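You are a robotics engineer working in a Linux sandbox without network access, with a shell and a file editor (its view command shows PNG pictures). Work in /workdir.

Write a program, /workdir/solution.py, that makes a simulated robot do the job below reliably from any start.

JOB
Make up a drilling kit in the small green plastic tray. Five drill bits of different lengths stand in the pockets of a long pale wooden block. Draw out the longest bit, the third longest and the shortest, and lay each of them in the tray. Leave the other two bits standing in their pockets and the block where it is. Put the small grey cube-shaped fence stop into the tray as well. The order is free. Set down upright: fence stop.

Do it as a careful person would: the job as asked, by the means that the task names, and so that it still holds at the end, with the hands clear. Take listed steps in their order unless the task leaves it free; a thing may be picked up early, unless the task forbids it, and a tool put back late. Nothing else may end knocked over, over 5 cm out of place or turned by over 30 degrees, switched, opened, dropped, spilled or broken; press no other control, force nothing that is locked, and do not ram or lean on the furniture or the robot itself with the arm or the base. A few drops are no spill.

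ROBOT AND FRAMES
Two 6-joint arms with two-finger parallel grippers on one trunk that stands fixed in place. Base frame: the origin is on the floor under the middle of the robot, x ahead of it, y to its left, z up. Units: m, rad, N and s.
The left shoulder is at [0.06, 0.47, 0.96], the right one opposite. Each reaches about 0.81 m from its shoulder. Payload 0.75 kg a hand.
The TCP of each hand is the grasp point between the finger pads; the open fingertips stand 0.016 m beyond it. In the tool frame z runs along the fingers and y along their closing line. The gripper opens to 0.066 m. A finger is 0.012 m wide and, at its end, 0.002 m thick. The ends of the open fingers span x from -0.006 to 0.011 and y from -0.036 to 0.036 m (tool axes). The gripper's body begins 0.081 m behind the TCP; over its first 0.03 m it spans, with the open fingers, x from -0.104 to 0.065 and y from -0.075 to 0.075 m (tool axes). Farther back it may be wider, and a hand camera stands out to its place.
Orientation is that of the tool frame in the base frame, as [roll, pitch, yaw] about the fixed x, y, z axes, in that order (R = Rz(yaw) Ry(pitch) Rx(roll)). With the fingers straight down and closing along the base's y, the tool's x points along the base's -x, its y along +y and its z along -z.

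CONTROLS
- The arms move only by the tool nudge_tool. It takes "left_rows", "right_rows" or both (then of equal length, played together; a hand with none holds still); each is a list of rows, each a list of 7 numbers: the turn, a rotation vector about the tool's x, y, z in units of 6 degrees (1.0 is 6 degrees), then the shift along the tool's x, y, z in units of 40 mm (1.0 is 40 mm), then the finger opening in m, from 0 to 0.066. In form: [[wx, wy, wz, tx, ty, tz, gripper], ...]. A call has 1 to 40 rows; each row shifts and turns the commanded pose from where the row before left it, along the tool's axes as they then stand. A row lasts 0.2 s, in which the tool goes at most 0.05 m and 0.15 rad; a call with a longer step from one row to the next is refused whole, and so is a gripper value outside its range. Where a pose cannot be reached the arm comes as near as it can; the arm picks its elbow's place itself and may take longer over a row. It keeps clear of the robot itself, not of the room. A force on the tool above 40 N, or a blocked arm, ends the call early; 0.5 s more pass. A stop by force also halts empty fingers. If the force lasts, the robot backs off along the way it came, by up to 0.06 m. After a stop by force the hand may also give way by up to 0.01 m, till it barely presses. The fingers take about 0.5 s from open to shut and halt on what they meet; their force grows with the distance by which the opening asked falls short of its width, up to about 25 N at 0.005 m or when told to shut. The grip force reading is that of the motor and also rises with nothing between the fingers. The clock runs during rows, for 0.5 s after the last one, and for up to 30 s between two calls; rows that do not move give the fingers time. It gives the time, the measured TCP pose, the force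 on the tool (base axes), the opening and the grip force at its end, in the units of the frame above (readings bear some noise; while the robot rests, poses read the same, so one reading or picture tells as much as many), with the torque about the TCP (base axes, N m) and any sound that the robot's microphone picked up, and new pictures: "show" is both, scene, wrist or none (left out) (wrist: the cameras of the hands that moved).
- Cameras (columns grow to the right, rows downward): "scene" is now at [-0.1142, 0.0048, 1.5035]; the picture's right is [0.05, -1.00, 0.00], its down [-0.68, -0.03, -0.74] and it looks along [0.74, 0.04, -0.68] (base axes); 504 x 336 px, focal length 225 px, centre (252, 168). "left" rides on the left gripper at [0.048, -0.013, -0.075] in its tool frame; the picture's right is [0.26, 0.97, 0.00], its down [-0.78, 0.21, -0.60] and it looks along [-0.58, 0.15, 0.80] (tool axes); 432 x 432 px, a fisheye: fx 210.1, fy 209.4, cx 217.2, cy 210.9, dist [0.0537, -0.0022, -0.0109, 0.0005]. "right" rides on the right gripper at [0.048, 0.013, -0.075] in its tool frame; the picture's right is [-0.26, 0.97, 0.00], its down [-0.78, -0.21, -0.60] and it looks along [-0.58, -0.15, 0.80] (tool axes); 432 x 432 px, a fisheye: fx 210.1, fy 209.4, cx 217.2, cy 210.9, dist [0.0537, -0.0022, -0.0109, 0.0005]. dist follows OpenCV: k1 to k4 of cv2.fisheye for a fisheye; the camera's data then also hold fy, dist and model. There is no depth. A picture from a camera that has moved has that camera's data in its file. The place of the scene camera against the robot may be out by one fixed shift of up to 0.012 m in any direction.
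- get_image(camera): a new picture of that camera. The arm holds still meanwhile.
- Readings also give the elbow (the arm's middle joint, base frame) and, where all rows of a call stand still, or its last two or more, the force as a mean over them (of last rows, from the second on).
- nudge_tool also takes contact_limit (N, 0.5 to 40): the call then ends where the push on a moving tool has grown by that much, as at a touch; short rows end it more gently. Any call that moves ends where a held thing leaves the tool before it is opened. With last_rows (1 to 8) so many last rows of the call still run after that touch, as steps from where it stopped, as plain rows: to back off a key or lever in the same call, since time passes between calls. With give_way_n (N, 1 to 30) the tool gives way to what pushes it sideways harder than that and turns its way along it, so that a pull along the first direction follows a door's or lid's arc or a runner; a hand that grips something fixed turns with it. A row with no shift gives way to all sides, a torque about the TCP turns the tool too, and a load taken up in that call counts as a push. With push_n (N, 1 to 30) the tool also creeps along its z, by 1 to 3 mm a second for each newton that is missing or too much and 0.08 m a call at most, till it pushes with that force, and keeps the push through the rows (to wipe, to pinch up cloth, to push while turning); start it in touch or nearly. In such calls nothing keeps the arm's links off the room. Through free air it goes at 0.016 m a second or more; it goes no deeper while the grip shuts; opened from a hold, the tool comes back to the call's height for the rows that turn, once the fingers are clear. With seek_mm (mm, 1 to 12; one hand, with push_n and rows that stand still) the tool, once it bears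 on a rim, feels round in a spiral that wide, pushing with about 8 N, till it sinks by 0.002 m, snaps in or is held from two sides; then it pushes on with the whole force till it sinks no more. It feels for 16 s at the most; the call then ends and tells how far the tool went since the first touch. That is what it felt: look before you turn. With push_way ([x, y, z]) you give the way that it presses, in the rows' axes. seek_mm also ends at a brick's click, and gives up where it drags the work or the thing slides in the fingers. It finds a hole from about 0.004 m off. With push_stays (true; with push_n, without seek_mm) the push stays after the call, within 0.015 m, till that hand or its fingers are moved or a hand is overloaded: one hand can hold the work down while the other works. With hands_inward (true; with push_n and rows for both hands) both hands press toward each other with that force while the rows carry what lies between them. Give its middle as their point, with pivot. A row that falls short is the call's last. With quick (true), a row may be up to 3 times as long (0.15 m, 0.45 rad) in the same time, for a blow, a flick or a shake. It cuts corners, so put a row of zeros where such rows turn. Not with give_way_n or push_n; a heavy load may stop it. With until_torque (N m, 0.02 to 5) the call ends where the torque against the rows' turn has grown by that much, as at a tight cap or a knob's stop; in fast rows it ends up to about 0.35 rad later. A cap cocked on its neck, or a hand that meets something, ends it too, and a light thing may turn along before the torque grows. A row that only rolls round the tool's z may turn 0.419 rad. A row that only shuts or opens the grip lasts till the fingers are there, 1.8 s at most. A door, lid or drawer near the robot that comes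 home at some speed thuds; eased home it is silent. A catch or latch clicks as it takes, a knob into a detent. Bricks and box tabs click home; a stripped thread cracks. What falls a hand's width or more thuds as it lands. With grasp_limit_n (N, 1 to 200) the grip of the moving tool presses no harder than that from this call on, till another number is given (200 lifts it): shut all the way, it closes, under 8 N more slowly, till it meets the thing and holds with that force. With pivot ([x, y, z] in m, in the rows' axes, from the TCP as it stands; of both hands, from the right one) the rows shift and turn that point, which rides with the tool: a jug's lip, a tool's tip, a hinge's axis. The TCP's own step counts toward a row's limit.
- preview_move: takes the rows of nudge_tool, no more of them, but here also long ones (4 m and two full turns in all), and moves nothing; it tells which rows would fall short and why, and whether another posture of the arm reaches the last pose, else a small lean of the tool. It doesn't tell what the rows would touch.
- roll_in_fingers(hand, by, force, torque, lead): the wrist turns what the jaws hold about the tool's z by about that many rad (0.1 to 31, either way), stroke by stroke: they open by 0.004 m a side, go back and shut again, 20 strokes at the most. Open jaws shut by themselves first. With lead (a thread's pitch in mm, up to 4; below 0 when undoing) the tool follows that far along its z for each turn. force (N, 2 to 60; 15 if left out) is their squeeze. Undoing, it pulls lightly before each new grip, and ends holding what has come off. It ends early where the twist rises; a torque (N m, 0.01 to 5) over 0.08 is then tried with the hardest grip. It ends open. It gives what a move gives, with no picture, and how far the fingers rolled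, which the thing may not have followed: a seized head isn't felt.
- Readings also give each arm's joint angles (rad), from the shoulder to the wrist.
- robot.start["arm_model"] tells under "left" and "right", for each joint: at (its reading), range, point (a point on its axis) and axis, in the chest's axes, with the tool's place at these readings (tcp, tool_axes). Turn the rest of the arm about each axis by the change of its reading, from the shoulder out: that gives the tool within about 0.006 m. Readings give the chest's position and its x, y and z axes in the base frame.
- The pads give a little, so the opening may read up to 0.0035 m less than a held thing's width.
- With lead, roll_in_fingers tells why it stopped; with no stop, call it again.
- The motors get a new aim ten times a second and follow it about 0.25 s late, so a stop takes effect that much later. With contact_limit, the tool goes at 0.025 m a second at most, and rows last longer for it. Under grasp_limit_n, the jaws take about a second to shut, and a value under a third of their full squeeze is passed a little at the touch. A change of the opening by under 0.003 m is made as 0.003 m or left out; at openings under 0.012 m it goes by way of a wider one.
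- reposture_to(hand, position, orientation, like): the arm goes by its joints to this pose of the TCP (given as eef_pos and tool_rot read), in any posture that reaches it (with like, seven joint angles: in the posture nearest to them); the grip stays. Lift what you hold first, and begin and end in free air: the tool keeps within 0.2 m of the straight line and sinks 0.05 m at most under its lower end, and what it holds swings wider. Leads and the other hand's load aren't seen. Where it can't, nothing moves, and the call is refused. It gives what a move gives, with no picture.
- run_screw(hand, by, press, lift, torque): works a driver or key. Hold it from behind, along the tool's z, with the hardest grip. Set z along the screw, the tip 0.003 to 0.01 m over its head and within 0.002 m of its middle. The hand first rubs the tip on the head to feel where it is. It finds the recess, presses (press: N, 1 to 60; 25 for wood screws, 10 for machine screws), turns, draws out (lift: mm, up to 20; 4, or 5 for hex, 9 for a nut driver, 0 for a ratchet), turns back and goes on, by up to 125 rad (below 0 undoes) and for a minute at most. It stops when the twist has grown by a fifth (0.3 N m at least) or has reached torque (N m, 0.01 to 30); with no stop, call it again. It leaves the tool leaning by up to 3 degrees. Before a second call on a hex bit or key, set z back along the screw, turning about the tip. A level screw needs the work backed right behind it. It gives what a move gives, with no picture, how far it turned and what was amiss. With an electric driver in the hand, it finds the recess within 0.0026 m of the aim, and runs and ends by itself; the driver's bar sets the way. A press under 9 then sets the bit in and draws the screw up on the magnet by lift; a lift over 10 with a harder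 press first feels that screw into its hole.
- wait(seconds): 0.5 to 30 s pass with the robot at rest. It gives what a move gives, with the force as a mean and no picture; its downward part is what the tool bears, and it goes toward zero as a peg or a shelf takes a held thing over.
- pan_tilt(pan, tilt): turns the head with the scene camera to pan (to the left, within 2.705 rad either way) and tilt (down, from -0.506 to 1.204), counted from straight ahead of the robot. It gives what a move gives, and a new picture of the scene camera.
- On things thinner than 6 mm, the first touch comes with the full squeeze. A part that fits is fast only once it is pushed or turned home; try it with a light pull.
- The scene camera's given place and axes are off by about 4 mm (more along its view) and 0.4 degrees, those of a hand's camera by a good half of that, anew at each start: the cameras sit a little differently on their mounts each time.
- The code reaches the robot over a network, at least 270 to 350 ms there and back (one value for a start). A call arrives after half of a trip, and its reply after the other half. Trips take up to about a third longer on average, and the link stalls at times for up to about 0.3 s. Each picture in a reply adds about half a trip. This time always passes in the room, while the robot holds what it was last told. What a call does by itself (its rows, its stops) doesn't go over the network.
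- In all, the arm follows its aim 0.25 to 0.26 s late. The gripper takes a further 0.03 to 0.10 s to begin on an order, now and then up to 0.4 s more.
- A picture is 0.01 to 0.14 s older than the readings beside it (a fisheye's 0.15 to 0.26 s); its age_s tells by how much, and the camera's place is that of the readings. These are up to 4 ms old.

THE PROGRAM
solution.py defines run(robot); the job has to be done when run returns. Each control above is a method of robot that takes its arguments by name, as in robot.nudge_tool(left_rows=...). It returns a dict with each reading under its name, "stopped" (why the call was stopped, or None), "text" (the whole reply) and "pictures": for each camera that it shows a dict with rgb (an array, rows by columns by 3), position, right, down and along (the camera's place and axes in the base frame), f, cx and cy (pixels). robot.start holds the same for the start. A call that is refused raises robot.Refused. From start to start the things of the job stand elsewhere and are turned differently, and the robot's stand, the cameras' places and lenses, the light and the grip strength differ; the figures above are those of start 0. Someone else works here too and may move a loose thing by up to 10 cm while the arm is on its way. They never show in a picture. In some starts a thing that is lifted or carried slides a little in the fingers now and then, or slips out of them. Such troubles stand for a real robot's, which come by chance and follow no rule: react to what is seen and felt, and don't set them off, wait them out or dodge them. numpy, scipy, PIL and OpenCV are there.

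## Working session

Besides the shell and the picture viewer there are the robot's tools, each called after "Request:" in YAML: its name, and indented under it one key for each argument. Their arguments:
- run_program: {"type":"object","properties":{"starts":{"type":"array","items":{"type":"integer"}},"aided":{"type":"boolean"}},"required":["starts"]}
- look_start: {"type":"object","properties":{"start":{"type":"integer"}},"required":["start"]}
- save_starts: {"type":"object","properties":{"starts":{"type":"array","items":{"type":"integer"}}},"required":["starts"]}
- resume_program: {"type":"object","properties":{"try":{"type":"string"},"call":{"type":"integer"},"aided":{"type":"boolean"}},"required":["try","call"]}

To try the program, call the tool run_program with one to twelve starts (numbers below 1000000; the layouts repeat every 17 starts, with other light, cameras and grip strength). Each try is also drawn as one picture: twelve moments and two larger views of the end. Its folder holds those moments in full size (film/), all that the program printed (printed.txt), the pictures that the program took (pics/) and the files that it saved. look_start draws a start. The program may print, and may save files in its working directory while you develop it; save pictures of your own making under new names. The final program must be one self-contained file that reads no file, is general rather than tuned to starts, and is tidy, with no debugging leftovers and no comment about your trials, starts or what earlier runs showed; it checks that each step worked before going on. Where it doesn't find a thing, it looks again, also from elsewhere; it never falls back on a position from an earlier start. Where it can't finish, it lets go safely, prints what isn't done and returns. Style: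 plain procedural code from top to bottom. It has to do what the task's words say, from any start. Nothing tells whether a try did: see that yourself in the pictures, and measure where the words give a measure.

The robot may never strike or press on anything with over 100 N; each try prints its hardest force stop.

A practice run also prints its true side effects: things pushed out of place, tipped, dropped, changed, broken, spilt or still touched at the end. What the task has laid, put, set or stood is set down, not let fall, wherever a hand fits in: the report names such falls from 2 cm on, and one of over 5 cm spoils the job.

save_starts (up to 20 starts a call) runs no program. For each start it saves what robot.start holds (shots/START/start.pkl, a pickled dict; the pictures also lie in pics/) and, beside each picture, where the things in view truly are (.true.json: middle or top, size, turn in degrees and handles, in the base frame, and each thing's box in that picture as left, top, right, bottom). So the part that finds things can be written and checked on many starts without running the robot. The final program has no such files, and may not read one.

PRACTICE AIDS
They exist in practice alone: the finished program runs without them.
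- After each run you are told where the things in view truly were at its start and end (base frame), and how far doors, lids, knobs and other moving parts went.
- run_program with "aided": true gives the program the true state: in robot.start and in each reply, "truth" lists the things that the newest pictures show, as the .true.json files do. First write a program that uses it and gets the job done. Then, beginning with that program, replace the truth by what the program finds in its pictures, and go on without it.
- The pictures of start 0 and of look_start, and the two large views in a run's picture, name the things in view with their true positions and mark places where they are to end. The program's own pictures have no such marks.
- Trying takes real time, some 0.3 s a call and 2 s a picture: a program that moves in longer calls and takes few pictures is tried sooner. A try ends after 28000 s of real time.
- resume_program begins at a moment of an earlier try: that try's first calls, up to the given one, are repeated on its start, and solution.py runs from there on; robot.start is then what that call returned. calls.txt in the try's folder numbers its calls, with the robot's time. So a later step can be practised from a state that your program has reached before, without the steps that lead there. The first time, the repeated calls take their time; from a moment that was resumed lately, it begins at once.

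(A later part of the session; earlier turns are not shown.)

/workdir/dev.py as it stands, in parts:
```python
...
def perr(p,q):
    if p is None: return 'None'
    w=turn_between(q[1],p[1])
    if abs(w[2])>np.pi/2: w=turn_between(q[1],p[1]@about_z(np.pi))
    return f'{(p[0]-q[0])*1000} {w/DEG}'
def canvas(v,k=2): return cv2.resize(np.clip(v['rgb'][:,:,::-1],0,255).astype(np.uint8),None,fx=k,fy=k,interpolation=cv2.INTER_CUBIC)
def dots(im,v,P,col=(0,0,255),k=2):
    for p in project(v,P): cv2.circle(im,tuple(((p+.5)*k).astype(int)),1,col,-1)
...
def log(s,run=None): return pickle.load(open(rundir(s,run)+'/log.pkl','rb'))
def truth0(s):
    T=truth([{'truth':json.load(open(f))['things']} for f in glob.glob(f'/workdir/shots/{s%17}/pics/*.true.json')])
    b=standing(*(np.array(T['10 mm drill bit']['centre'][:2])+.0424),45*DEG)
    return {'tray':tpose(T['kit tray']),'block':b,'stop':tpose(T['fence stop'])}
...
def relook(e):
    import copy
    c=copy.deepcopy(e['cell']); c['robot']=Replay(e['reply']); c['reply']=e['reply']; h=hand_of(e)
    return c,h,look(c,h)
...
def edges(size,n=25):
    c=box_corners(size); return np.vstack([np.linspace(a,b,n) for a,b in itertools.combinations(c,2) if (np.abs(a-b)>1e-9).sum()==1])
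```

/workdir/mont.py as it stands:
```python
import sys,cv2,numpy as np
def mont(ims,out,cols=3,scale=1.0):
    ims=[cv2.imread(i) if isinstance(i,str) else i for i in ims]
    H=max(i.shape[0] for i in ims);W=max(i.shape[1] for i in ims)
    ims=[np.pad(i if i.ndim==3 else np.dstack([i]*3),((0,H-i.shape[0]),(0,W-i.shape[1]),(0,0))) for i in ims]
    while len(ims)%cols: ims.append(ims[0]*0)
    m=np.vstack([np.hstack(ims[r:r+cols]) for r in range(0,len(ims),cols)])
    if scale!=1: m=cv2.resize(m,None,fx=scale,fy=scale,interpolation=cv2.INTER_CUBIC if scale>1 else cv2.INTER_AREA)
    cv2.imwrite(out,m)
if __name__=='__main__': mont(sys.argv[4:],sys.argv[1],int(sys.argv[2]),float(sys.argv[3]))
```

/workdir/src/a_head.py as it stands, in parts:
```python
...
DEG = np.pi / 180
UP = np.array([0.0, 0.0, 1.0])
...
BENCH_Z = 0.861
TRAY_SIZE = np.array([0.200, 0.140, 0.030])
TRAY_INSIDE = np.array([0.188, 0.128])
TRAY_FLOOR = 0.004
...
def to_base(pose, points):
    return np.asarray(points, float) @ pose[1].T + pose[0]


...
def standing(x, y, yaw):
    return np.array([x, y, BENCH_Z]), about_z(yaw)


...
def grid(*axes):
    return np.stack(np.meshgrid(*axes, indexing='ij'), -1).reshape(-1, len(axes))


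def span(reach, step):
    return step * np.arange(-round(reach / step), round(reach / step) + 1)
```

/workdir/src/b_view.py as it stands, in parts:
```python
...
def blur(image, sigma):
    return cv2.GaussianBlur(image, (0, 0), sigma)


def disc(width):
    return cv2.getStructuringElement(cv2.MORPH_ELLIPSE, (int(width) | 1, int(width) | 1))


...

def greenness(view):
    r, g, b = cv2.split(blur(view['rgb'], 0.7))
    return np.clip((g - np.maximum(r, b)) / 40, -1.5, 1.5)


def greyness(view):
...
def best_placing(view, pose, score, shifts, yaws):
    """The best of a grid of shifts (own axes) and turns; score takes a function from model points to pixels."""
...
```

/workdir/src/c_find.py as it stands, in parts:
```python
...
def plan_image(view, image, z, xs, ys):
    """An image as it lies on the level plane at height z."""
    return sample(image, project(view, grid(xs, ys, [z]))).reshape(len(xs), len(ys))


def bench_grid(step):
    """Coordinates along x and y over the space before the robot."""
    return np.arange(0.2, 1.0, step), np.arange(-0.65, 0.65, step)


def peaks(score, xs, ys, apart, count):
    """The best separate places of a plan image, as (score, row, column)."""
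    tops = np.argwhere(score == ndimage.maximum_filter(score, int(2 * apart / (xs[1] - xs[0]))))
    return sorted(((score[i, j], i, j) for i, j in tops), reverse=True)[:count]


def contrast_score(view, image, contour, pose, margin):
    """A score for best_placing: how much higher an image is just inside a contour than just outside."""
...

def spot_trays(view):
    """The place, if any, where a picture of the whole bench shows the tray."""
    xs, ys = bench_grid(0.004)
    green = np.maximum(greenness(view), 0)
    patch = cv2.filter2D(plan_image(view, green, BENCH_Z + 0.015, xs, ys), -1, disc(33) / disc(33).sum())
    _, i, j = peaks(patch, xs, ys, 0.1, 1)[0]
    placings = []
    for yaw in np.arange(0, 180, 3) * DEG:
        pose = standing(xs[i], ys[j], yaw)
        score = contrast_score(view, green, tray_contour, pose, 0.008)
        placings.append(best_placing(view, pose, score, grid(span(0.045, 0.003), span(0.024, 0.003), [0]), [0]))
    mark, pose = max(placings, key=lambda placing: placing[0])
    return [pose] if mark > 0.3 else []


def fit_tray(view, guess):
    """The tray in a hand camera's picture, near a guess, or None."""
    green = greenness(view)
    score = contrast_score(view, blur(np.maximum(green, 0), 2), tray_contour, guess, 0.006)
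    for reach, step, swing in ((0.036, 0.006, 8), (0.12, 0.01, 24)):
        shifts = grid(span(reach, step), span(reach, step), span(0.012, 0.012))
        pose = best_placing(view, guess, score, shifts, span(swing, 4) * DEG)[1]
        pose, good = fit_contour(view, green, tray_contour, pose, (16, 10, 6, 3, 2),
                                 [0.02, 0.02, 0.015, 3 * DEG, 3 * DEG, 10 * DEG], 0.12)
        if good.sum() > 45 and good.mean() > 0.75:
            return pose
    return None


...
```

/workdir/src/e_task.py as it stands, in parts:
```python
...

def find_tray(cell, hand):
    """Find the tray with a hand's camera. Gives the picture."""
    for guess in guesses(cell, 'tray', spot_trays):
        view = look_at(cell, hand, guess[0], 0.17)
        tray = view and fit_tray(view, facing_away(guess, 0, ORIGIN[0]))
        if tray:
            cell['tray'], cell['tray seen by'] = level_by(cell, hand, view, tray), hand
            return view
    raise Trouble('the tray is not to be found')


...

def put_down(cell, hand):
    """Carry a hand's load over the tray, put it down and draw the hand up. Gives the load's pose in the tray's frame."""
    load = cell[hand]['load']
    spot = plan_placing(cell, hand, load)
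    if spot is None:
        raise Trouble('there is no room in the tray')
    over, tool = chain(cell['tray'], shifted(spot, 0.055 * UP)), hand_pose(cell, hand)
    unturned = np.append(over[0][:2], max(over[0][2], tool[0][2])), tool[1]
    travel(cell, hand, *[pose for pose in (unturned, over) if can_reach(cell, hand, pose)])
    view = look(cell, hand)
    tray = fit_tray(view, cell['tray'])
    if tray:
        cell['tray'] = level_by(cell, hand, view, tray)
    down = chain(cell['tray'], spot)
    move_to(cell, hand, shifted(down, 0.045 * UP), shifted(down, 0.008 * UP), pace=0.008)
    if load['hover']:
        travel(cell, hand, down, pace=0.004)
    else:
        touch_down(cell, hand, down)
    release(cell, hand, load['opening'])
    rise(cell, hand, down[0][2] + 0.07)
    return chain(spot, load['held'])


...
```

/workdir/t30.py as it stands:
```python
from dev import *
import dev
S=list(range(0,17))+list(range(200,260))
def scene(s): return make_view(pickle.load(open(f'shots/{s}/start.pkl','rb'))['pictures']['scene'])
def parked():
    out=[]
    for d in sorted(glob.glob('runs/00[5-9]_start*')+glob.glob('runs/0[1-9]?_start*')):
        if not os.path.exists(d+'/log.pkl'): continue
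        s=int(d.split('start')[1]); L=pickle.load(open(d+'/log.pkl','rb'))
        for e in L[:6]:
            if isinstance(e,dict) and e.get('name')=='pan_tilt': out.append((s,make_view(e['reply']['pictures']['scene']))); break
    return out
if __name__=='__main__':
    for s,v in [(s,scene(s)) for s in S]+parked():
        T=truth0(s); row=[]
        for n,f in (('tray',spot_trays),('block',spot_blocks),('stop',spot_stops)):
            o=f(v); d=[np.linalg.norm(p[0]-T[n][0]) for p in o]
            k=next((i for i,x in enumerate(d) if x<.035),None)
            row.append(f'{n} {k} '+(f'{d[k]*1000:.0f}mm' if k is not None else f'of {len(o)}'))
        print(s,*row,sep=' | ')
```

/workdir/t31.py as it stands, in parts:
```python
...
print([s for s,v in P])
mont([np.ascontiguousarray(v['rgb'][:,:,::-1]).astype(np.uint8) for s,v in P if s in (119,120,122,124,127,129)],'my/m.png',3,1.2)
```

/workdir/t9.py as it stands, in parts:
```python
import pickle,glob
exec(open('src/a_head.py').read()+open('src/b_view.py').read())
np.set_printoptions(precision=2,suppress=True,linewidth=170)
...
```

```bash
cd /workdir && python3 - <<'EOF'
import re
p='src/b_view.py'; s=open(p).read()
s=s.replace('''def greenness(view):
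    r, g, b = cv2.split(blur(view['rgb'], 0.7))
    return np.clip((g - np.maximum(r, b)) / 40, -1.5, 1.5)
''','''def greenness(view):
    """High on the tray's walls, less so on its floor, near zero on the mat and low on wood."""
    r, g, b = cv2.split(blur(view['rgb'], 0.7))
    return np.clip(3.5 * (g - np.maximum(r, b)) / (g + 30), -0.5, 1.2)
''')
open(p,'w').write(s)
p='src/c_find.py'; s=open(p).read()
a=s.index('def spot_trays'); b=s.index('def fit_tray')
s=s[:a]+'''def stands_out(image, inner, outer):
    """By how much an image's mean over a disc exceeds that over a ring round it; widths are in pixels."""
    ring = (disc(outer + 10) - np.pad(disc(outer), 5)).astype(np.float32)
    return cv2.filter2D(image, -1, disc(inner) / disc(inner).sum()) - cv2.filter2D(image, -1, ring / ring.sum())


def spot_trays(view):
    """Places, best first, where a picture of the whole bench shows something like the tray."""
    xs, ys = bench_grid(0.004)
    green, found = np.maximum(greenness(view), 0), []
    for _, i, j in peaks(stands_out(plan_image(view, green, BENCH_Z + 0.015, xs, ys), 45, 63), xs, ys, 0.1, 2):
        placings = []
        for yaw in np.arange(0, 180, 4) * DEG:
            pose = standing(xs[i], ys[j], yaw)
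            score = contrast_score(view, green, tray_contour, pose, 0.008)
            placings.append(best_placing(view, pose, score, grid(span(0.044, 0.004), span(0.028, 0.004), [0]), [0]))
        found.append(max(placings, key=lambda placing: placing[0]))
    return [pose for mark, pose in sorted(found, key=lambda placing: -placing[0]) if mark > 0.15]


'''+s[b:]
open(p,'w').write(s)
EOF
cat > t33.py <<'EOF'
from t30 import *
P=pickle.load(open('my/parked.pkl','rb'))
_b=best_placing
M=[]
def bp(*a):
    o=_b(*a); M.append(o[0]); return o
dev.best_placing=bp
for s,v in P+[(s,scene(s)) for s in S]:
    T=truth0(s); M.clear(); t=time.time(); o=spot_trays(v)
    print(s,[perr(p,T['tray']) for p in o],np.round(np.reshape(M,(2,-1)).max(1)*100),round(time.time()-t,2))
EOF
python3 t33.py
```

```text
1 ['[-5.1  2.4  0. ] [0. 0. 1.]'] [89. 13.] 2.2
4 ['[-5.2  0.6  0. ] [0. 0. 1.]', '[ 279.8 -315.4    0. ] [  0.   0. -87.]'] [86. 19.] 1.98
1 ['[-5.1  2.4  0. ] [0. 0. 1.]'] [89. 13.] 2.2
5 ['[ 4.6 -5.5  0. ] [0. 0. 1.]', '[ 306.1 -315.8    0. ] [  0.   0. -87.]'] [79. 23.] 2.27
102 ['[ 5.8 -4.4  0. ] [0. 0. 1.]'] [81.  3.] 2.26
104 ['[5.2 4.5 0. ] [0. 0. 1.]', '[ 315.1 -310.8    0. ] [  0.   0. -87.]'] [87. 23.] 2.24
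115 ['[-4.2 -4.4  0. ] [0. 0. 1.]', '[ 279.8 -311.1    0. ] [  0.   0. -87.]'] [77. 20.] 2.22
118 ['[-6.4 -9.5  0. ] [0. 0. 1.]'] [79.  3.] 2.33
119 ['[ 9.8 -4.4  0. ] [0. 0. 1.]', '[ 307.4 -314.8    0. ] [  0.   0. -87.]'] [80. 24.] 2.42
120 ['[  3.5 -12.3   0. ] [0. 0. 1.]'] [101.   4.] 2.4
121 ['[-0.1 -0.6  0. ] [0. 0. 1.]'] [79. 14.] 2.48
122 ['[ 6.9 -8.6  0. ] [0. 0. 1.]', '[ 305.8 -317.2    0. ] [  0.   0. -87.]'] [82. 24.] 2.57
123 ['[-12.   -2.3   0. ] [0. 0. 1.]', '[ 276.4 -305.8    0. ] [  0.   0. -87.]'] [80. 24.] 2.4
124 ['[15.7 -3.7  0. ] [ 0.  0. -3.]', '[ 300.8 -303.4    0. ] [ 0.  0. 89.]'] [49. 17.] 2.41
125 ['[8.8 3.6 0. ] [0. 0. 1.]', '[ 312.5 -317.4    0. ] [  0.   0. -87.]'] [95. 19.] 2.41
126 ['[  6.8 -12.4   0. ] [0. 0. 1.]', '[ 300.3 -321.6    0. ] [ 0.  0. 89.]'] [87. 21.] 2.41
127 ['[18.8 -1.4  0. ] [0. 0. 1.]', '[ 307.8 -317.4    0. ] [  0.   0. -87.]'] [76. 22.] 2.41
128 ['[ 0.8 -4.4  0. ] [0. 0. 1.]', '[ 305.5 -317.8    0. ] [  0.   0. -87.]'] [93. 17.] 2.54
129 ['[ 5.6 -9.5  0. ] [0. 0. 1.]', '[ 296.1 -313.1    0. ] [  0.   0. -87.]'] [79. 22.] 2.41
130 ['[ 0.6 -1.5  0. ] [0. 0. 1.]'] [93. 15.] 2.43
0 ['[12.6 -5.5  0. ] [0. 0. 1.]', '[396.  154.1   0. ] [0. 0. 5.]'] [70. 20.] 2.43
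1 ['[-2.2  3.6  0. ] [0. 0. 1.]'] [90.  3.] 2.44
2 ['[ 1.8 -5.6  0. ] [0. 0. 1.]', '[387.4 160.7   0. ] [0. 0. 5.]'] [62. 22.] 2.55
3 ['[ 8.7 -2.2  0. ] [0. 0. 1.]', '[393.  161.6   0. ] [0. 0. 5.]'] [62. 23.] 2.84
4 ['[-4.5  2.5  0. ] [0. 0. 1.]', '[378.5 163.3   0. ] [0. 0. 5.]'] [58. 18.] 2.86
5 ['[-1.1 -5.6  0. ] [0. 0. 1.]', '[381.9 159.2   0. ] [0. 0. 5.]'] [80. 22.] 2.98
6 ['[ 4.8 -0.4  0. ] [0. 0. 1.]'] [70.  6.] 2.91
7 ['[-1.2 -8.4  0. ] [0. 0. 1.]'] [90.  4.] 2.69
8 ['[-4.7 -4.1  0. ] [0. 0. 1.]'] [64. 11.] 2.94
9 ['[-0.4 -9.5  0. ] [0. 0. 1.]'] [89. 12.] 2.76
10 ['[ 4.8 -7.4  0. ] [ 0.  0. -3.]'] [50.  8.] 2.78
11 ['[12.6 -1.5  0. ] [0. 0. 1.]'] [93. 14.] 2.77
12 ['[ -6.1 -10.6   0. ] [0. 0. 1.]'] [82.  3.] 2.9
13 ['[ 6.7 -9.   0. ] [0. 0. 1.]'] [64. 12.] 3.01
14 ['[-0.6 -0.8  0. ] [0. 0. 1.]', '[379.4 161.6   0. ] [0. 0. 5.]'] [71. 20.] 2.64
15 ['[-4.4 -1.   0. ] [0. 0. 1.]'] [75.  3.] 2.91
16 ['[ 1.7 -7.2  0. ] [0. 0. 1.]', '[383.9 147.9   0. ] [0. 0. 5.]'] [70. 21.] 2.73
200 ['[ 7.4 -1.2  0. ] [0. 0. 1.]', '[385.1 163.5   0. ] [0. 0. 5.]'] [68. 23.] 2.52
201 ['[10.2  6.1  0. ] [0. 0. 1.]'] [71.  5.] 2.74
202 ['[-0.4 -5.   0. ] [0. 0. 1.]'] [83.  1.] 2.51
203 ['[13.7 -7.2  0. ] [0. 0. 1.]', '[401.  158.1   0. ] [0. 0. 5.]'] [85. 23.] 2.71
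204 ['[ 4.8 -0.9  0. ] [0. 0. 1.]', '[392.4 164.1   0. ] [0. 0. 5.]'] [64. 15.] 2.73
205 ['[ 1.8 -8.4  0. ] [0. 0. 1.]', '[386.  156.6   0. ] [0. 0. 5.]'] [94. 17.] 2.73
206 ['[-7.3  3.4  0. ] [0. 0. 1.]', '[364.3 161.1   0. ] [0. 0. 5.]'] [44. 28.] 2.76
207 ['[14.9 -8.6  0. ] [0. 0. 1.]', '[ 318.5 -342.7    0. ] [  0.   0. -87.]'] [93. 15.] 2.54
208 ['[-3.4 -9.   0. ] [0. 0. 1.]', '[376.5 150.6   0. ] [0. 0. 5.]'] [84. 18.] 2.42
209 ['[  4.6 -13.5   0. ] [0. 0. 1.]', '[382.8 142.1   0. ] [0. 0. 1.]'] [81. 18.] 2.4
210 ['[ 0.8 -4.4  0. ] [0. 0. 1.]'] [85.  8.] 2.39
211 ['[  6.9 -10.2   0. ] [0. 0. 1.]', '[388.6 145.9   0. ] [0. 0. 5.]'] [62. 19.] 2.39
212 ['[11.3 -4.1  0. ] [0. 0. 1.]', '[394.8 159.2   0. ] [0. 0. 1.]'] [71. 16.] 2.4
213 ['[-6.1 -1.6  0. ] [0. 0. 1.]', '[ 266.7 -292.6    0. ] [ 0.  0. 89.]'] [83. 20.] 2.55
214 ['[3.3 0.9 0. ] [0. 0. 1.]', '[384.7 165.1   0. ] [0. 0. 5.]'] [69. 15.] 2.68
215 ['[ 9.8 -0.4  0. ] [0. 0. 1.]', '[ 299.3 -309.6    0. ] [ 0.  0. 89.]'] [71. 24.] 2.8
216 ['[ 4.8 -9.4  0. ] [0. 0. 1.]'] [90. 13.] 2.33
217 ['[ -9.7 -16.    0. ] [0. 0. 1.]', '[361.6 141.9   0. ] [0. 0. 5.]'] [67. 15.] 2.4
218 ['[-6.3 -7.2  0. ] [0. 0. 1.]', '[374.7 153.8   0. ] [0. 0. 5.]'] [74. 19.] 2.43
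219 ['[ -3.3 -14.2   0. ] [0. 0. 1.]', '[377.  149.6   0. ] [0. 0. 5.]'] [73. 17.] 2.43
220 ['[-4.  -3.4  0. ] [0. 0. 1.]', '[378.4 151.    0. ] [0. 0. 5.]'] [65. 25.] 2.38
221 ['[ 1.8 -0.4  0. ] [0. 0. 1.]'] [90. 12.] 2.39
222 ['[11.5 -4.3  0. ] [0. 0. 1.]', '[397.5 162.3   0. ] [0. 0. 5.]'] [86. 20.] 2.5
223 ['[12.7 -2.6  0. ] [0. 0. 1.]', '[400.  164.2   0. ] [0. 0. 5.]'] [75. 16.] 2.29
224 ['[-9.1 -4.6  0. ] [0. 0. 1.]'] [83.  1.] 2.4
225 ['[ 5.1 -1.5  0. ] [0. 0. 1.]'] [56.  7.] 2.38
226 ['[8.7 4.8 0. ] [0. 0. 1.]', '[390.4 169.6   0. ] [0. 0. 5.]'] [93. 23.] 2.42
227 ['[ 5.9 -5.6  0. ] [0. 0. 1.]'] [82.  6.] 2.45
228 ['[ 3.3 -7.1  0. ] [0. 0. 1.]'] [85.  6.] 2.35
229 ['[-5.2 -1.4  0. ] [0. 0. 1.]'] [77. 13.] 2.49
230 ['[-6.1 -5.6  0. ] [0. 0. 1.]', '[368.8 148.2   0. ] [0. 0. 1.]'] [95. 17.] 2.33
231 ['[13.7  0.8  0. ] [0. 0. 1.]'] [87. 15.] 2.49
232 ['[-11.4  -5.5   0. ] [0. 0. 1.]'] [59.  8.] 2.93
233 ['[ 8.8 -1.4  0. ] [0. 0. 1.]'] [86.  9.] 2.46
234 ['[  9.7 -15.6   0. ] [0. 0. 1.]'] [74.  4.] 2.32
235 ['[-1.1 -6.1  0. ] [0. 0. 1.]'] [85.  8.] 2.31
236 ['[  3.6 -13.    0. ] [0. 0. 1.]', '[395.  152.2   0. ] [0. 0. 5.]'] [79. 18.] 2.39
237 ['[-0.7 -3.1  0. ] [0. 0. 1.]', '[386.4 159.    0. ] [0. 0. 5.]'] [59. 17.] 2.33
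238 ['[-2.2 -0.4  0. ] [0. 0. 1.]', '[381.9 159.2   0. ] [0. 0. 5.]'] [79. 23.] 2.37
239 ['[4.2 3.5 0. ] [0. 0. 1.]', '[ 296.7 -309.     0. ] [ 0.  0. 89.]'] [81. 16.] 2.4
240 ['[-9.4  0.5  0. ] [0. 0. 1.]', '[370.5 167.3   0. ] [0. 0. 5.]'] [69. 15.] 2.21
241 ['[ 6.3 -2.1  0. ] [0. 0. 1.]'] [77. 12.] 2.45
242 ['[1.6 3.5 0. ] [0. 0. 1.]', '[381.  159.1   0. ] [0. 0. 5.]'] [58. 24.] 2.26
243 ['[-1.1  6.4  0. ] [0. 0. 1.]'] [83.  3.] 2.25
244 ['[  8.8 -12.4   0. ] [0. 0. 1.]', '[389.4 149.6   0. ] [0. 0. 5.]'] [89. 19.] 2.23
245 ['[12.6 -7.8  0. ] [0. 0. 1.]'] [59.  3.] 2.37
246 ['[-2.3 -0.2  0. ] [0. 0. 1.]', '[374.  159.6   0. ] [0. 0. 5.]'] [70. 19.] 2.29
247 ['[11.7 -3.2  0. ] [0. 0. 1.]'] [84.  2.] 2.24
248 ['[13.2  1.7  0. ] [0. 0. 1.]', '[399.  168.6   0. ] [0. 0. 5.]'] [75. 18.] 2.3
249 ['[-5.  -7.3  0. ] [0. 0. 1.]', '[ 298.2 -324.8    0. ] [ 0.  0. 89.]'] [77. 23.] 2.22
250 ['[ 3.6 -2.5  0. ] [0. 0. 1.]'] [89. 15.] 2.78
251 ['[-2.2 -9.3  0. ] [0. 0. 1.]'] [70.  9.] 2.81
252 ['[22.8 -4.4  0. ] [0. 0. 1.]'] [77.  4.] 2.31
253 ['[ 12.2 -13.3   0. ] [0. 0. 1.]', '[392.  140.2   0. ] [0. 0. 1.]'] [60. 24.] 2.25
254 ['[-2.4 -9.5  0. ] [0. 0. 1.]'] [82.  3.] 2.12
255 ['[ 8.7 -7.2  0. ] [0. 0. 1.]'] [59. 10.] 2.34
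256 ['[ -3.3 -11.2   0. ] [0. 0. 1.]'] [81. 14.] 2.35
257 ['[ 9.  -7.8  0. ] [0. 0. 1.]', '[390.7 154.8   0. ] [0. 0. 5.]'] [47. 17.] 2.31
258 ['[ 9.8 -3.4  0. ] [0. 0. 1.]'] [82.  7.] 2.33
259 ['[23.4  0.1  0. ] [0. 0. 1.]', '[409.5 165.4   0. ] [0. 0. 5.]'] [54. 16.] 2.25
```

```bash
cd /workdir && sed -i 's/if mark > 0.15\]/if mark > 0.33]/' src/c_find.py && cat > t34.py <<'EOF'
from dev import *
out=[]
for d in sorted(glob.glob('runs/00[7-9]_start*')+glob.glob('runs/0[1-9]?_start*')):
    if not os.path.exists(d+'/log.pkl'): continue
    s=int(d.split('start')[1]); L=pickle.load(open(d+'/log.pkl','rb'))
    for i,e in enumerate(L,1):
        N={n[0]:n[1] for n in e['notes']}
        if 'fit_tray' in N:
            c,h,v=relook(e)
            w=[x.split(':')[0] for x in e['where'] if not x.startswith(('look:','look_at'))][-1]
            out.append(dict(s=s,i=i,w=w,v=v,guess=c['tray'],old=N['fit_tray'],load=c[h]['load'],T=truth0(s)['tray'],h=h))
pickle.dump(out,open('my/trayviews.pkl','wb')); print(len(out))
EOF
python3 t34.py && cat > t35.py <<'EOF'
from dev import *
V=pickle.load(open('my/trayviews.pkl','rb'))
ims=[]
for o in V:
    if o['w']=='put_down' and o['load']['size'][2]>.03:
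        im=canvas(o['v'],1)
        for P,col in ((o['guess'],(255,0,0)),(o['old'],(0,0,255))):
            if P is not None: dots(im,o['v'],to_base(P,edges(TRAY_SIZE,30)),col,1)
        cv2.putText(im,f"{o['s']} {o['i']}",(4,420),0,.6,(0,255,255),1); ims.append(im)
mont(ims,'my/m.png',5,.9)
EOF
python3 t35.py
```

```text
305
```

View /workdir/my/m.png

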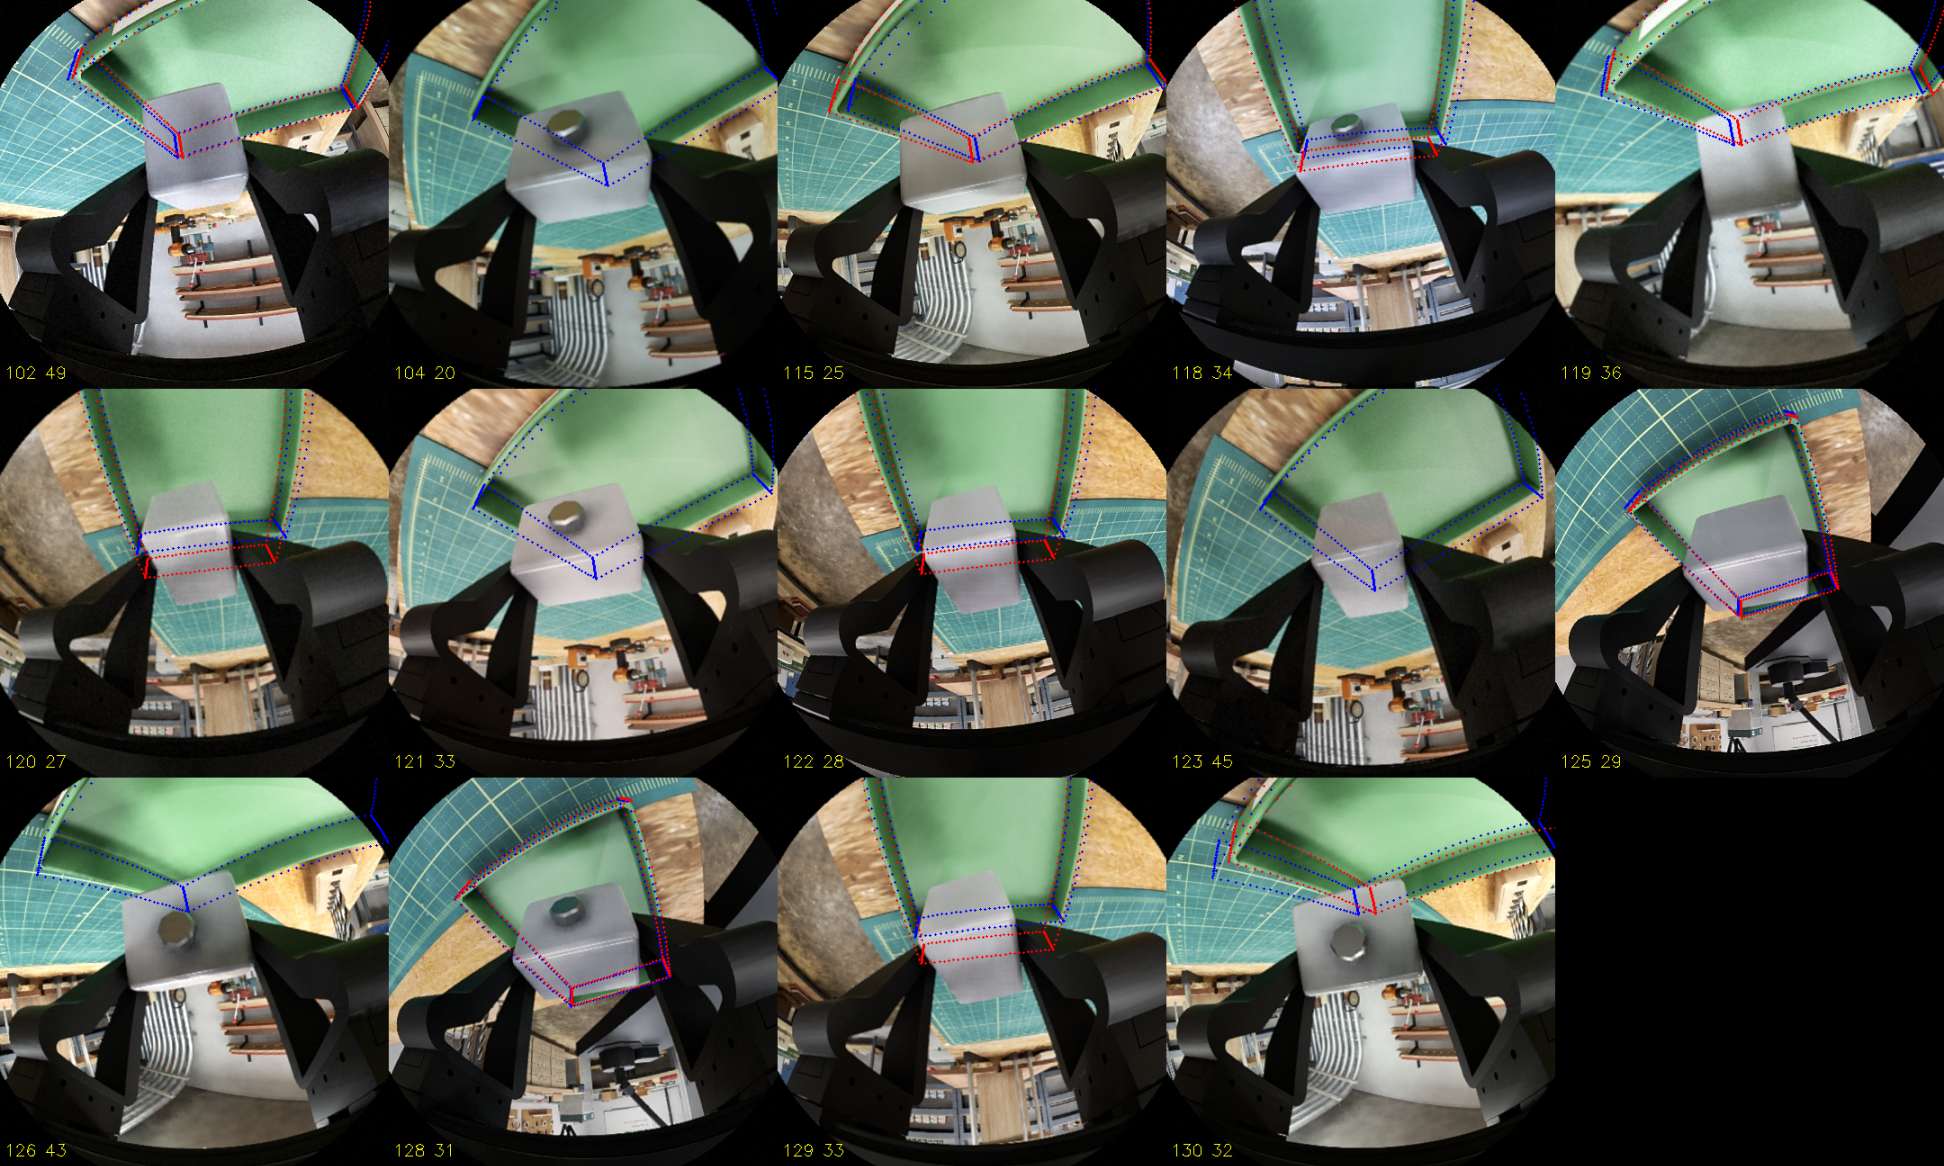

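```bash
cd /workdir && cat > t36.py <<'EOF'
from dev import *
V=pickle.load(open('my/trayviews.pkl','rb'))
ims=[]
sel=[o for o in V if o['w']=='find_tray' and o['old'] is not None][::40][:3]+[o for o in V if o['w']=='put_down' and (o['s'],o['i']) in ((128,31),(119,36))]+[o for o in V if o['w']=='put_down' and o['load']['size'][2]<.03][:1]
for o in sel:
    im=canvas(o['v'],2)
    P=o['old']; dots(im,o['v'],to_base(P,edges(TRAY_SIZE,20)),(0,0,255),2)
    dots(im,o['v'],to_base(P,edges(np.array([*TRAY_INSIDE,0.0001]),20)+TRAY_FLOOR*UP),(255,0,0),2)
    cv2.putText(im,f"{o['s']} {o['i']}",(4,420),0,.6,(0,255,255),1); ims.append(im[:600])
mont(ims,'my/m.png',3,.75)
EOF
python3 t36.py
```

```text
(no output)
```

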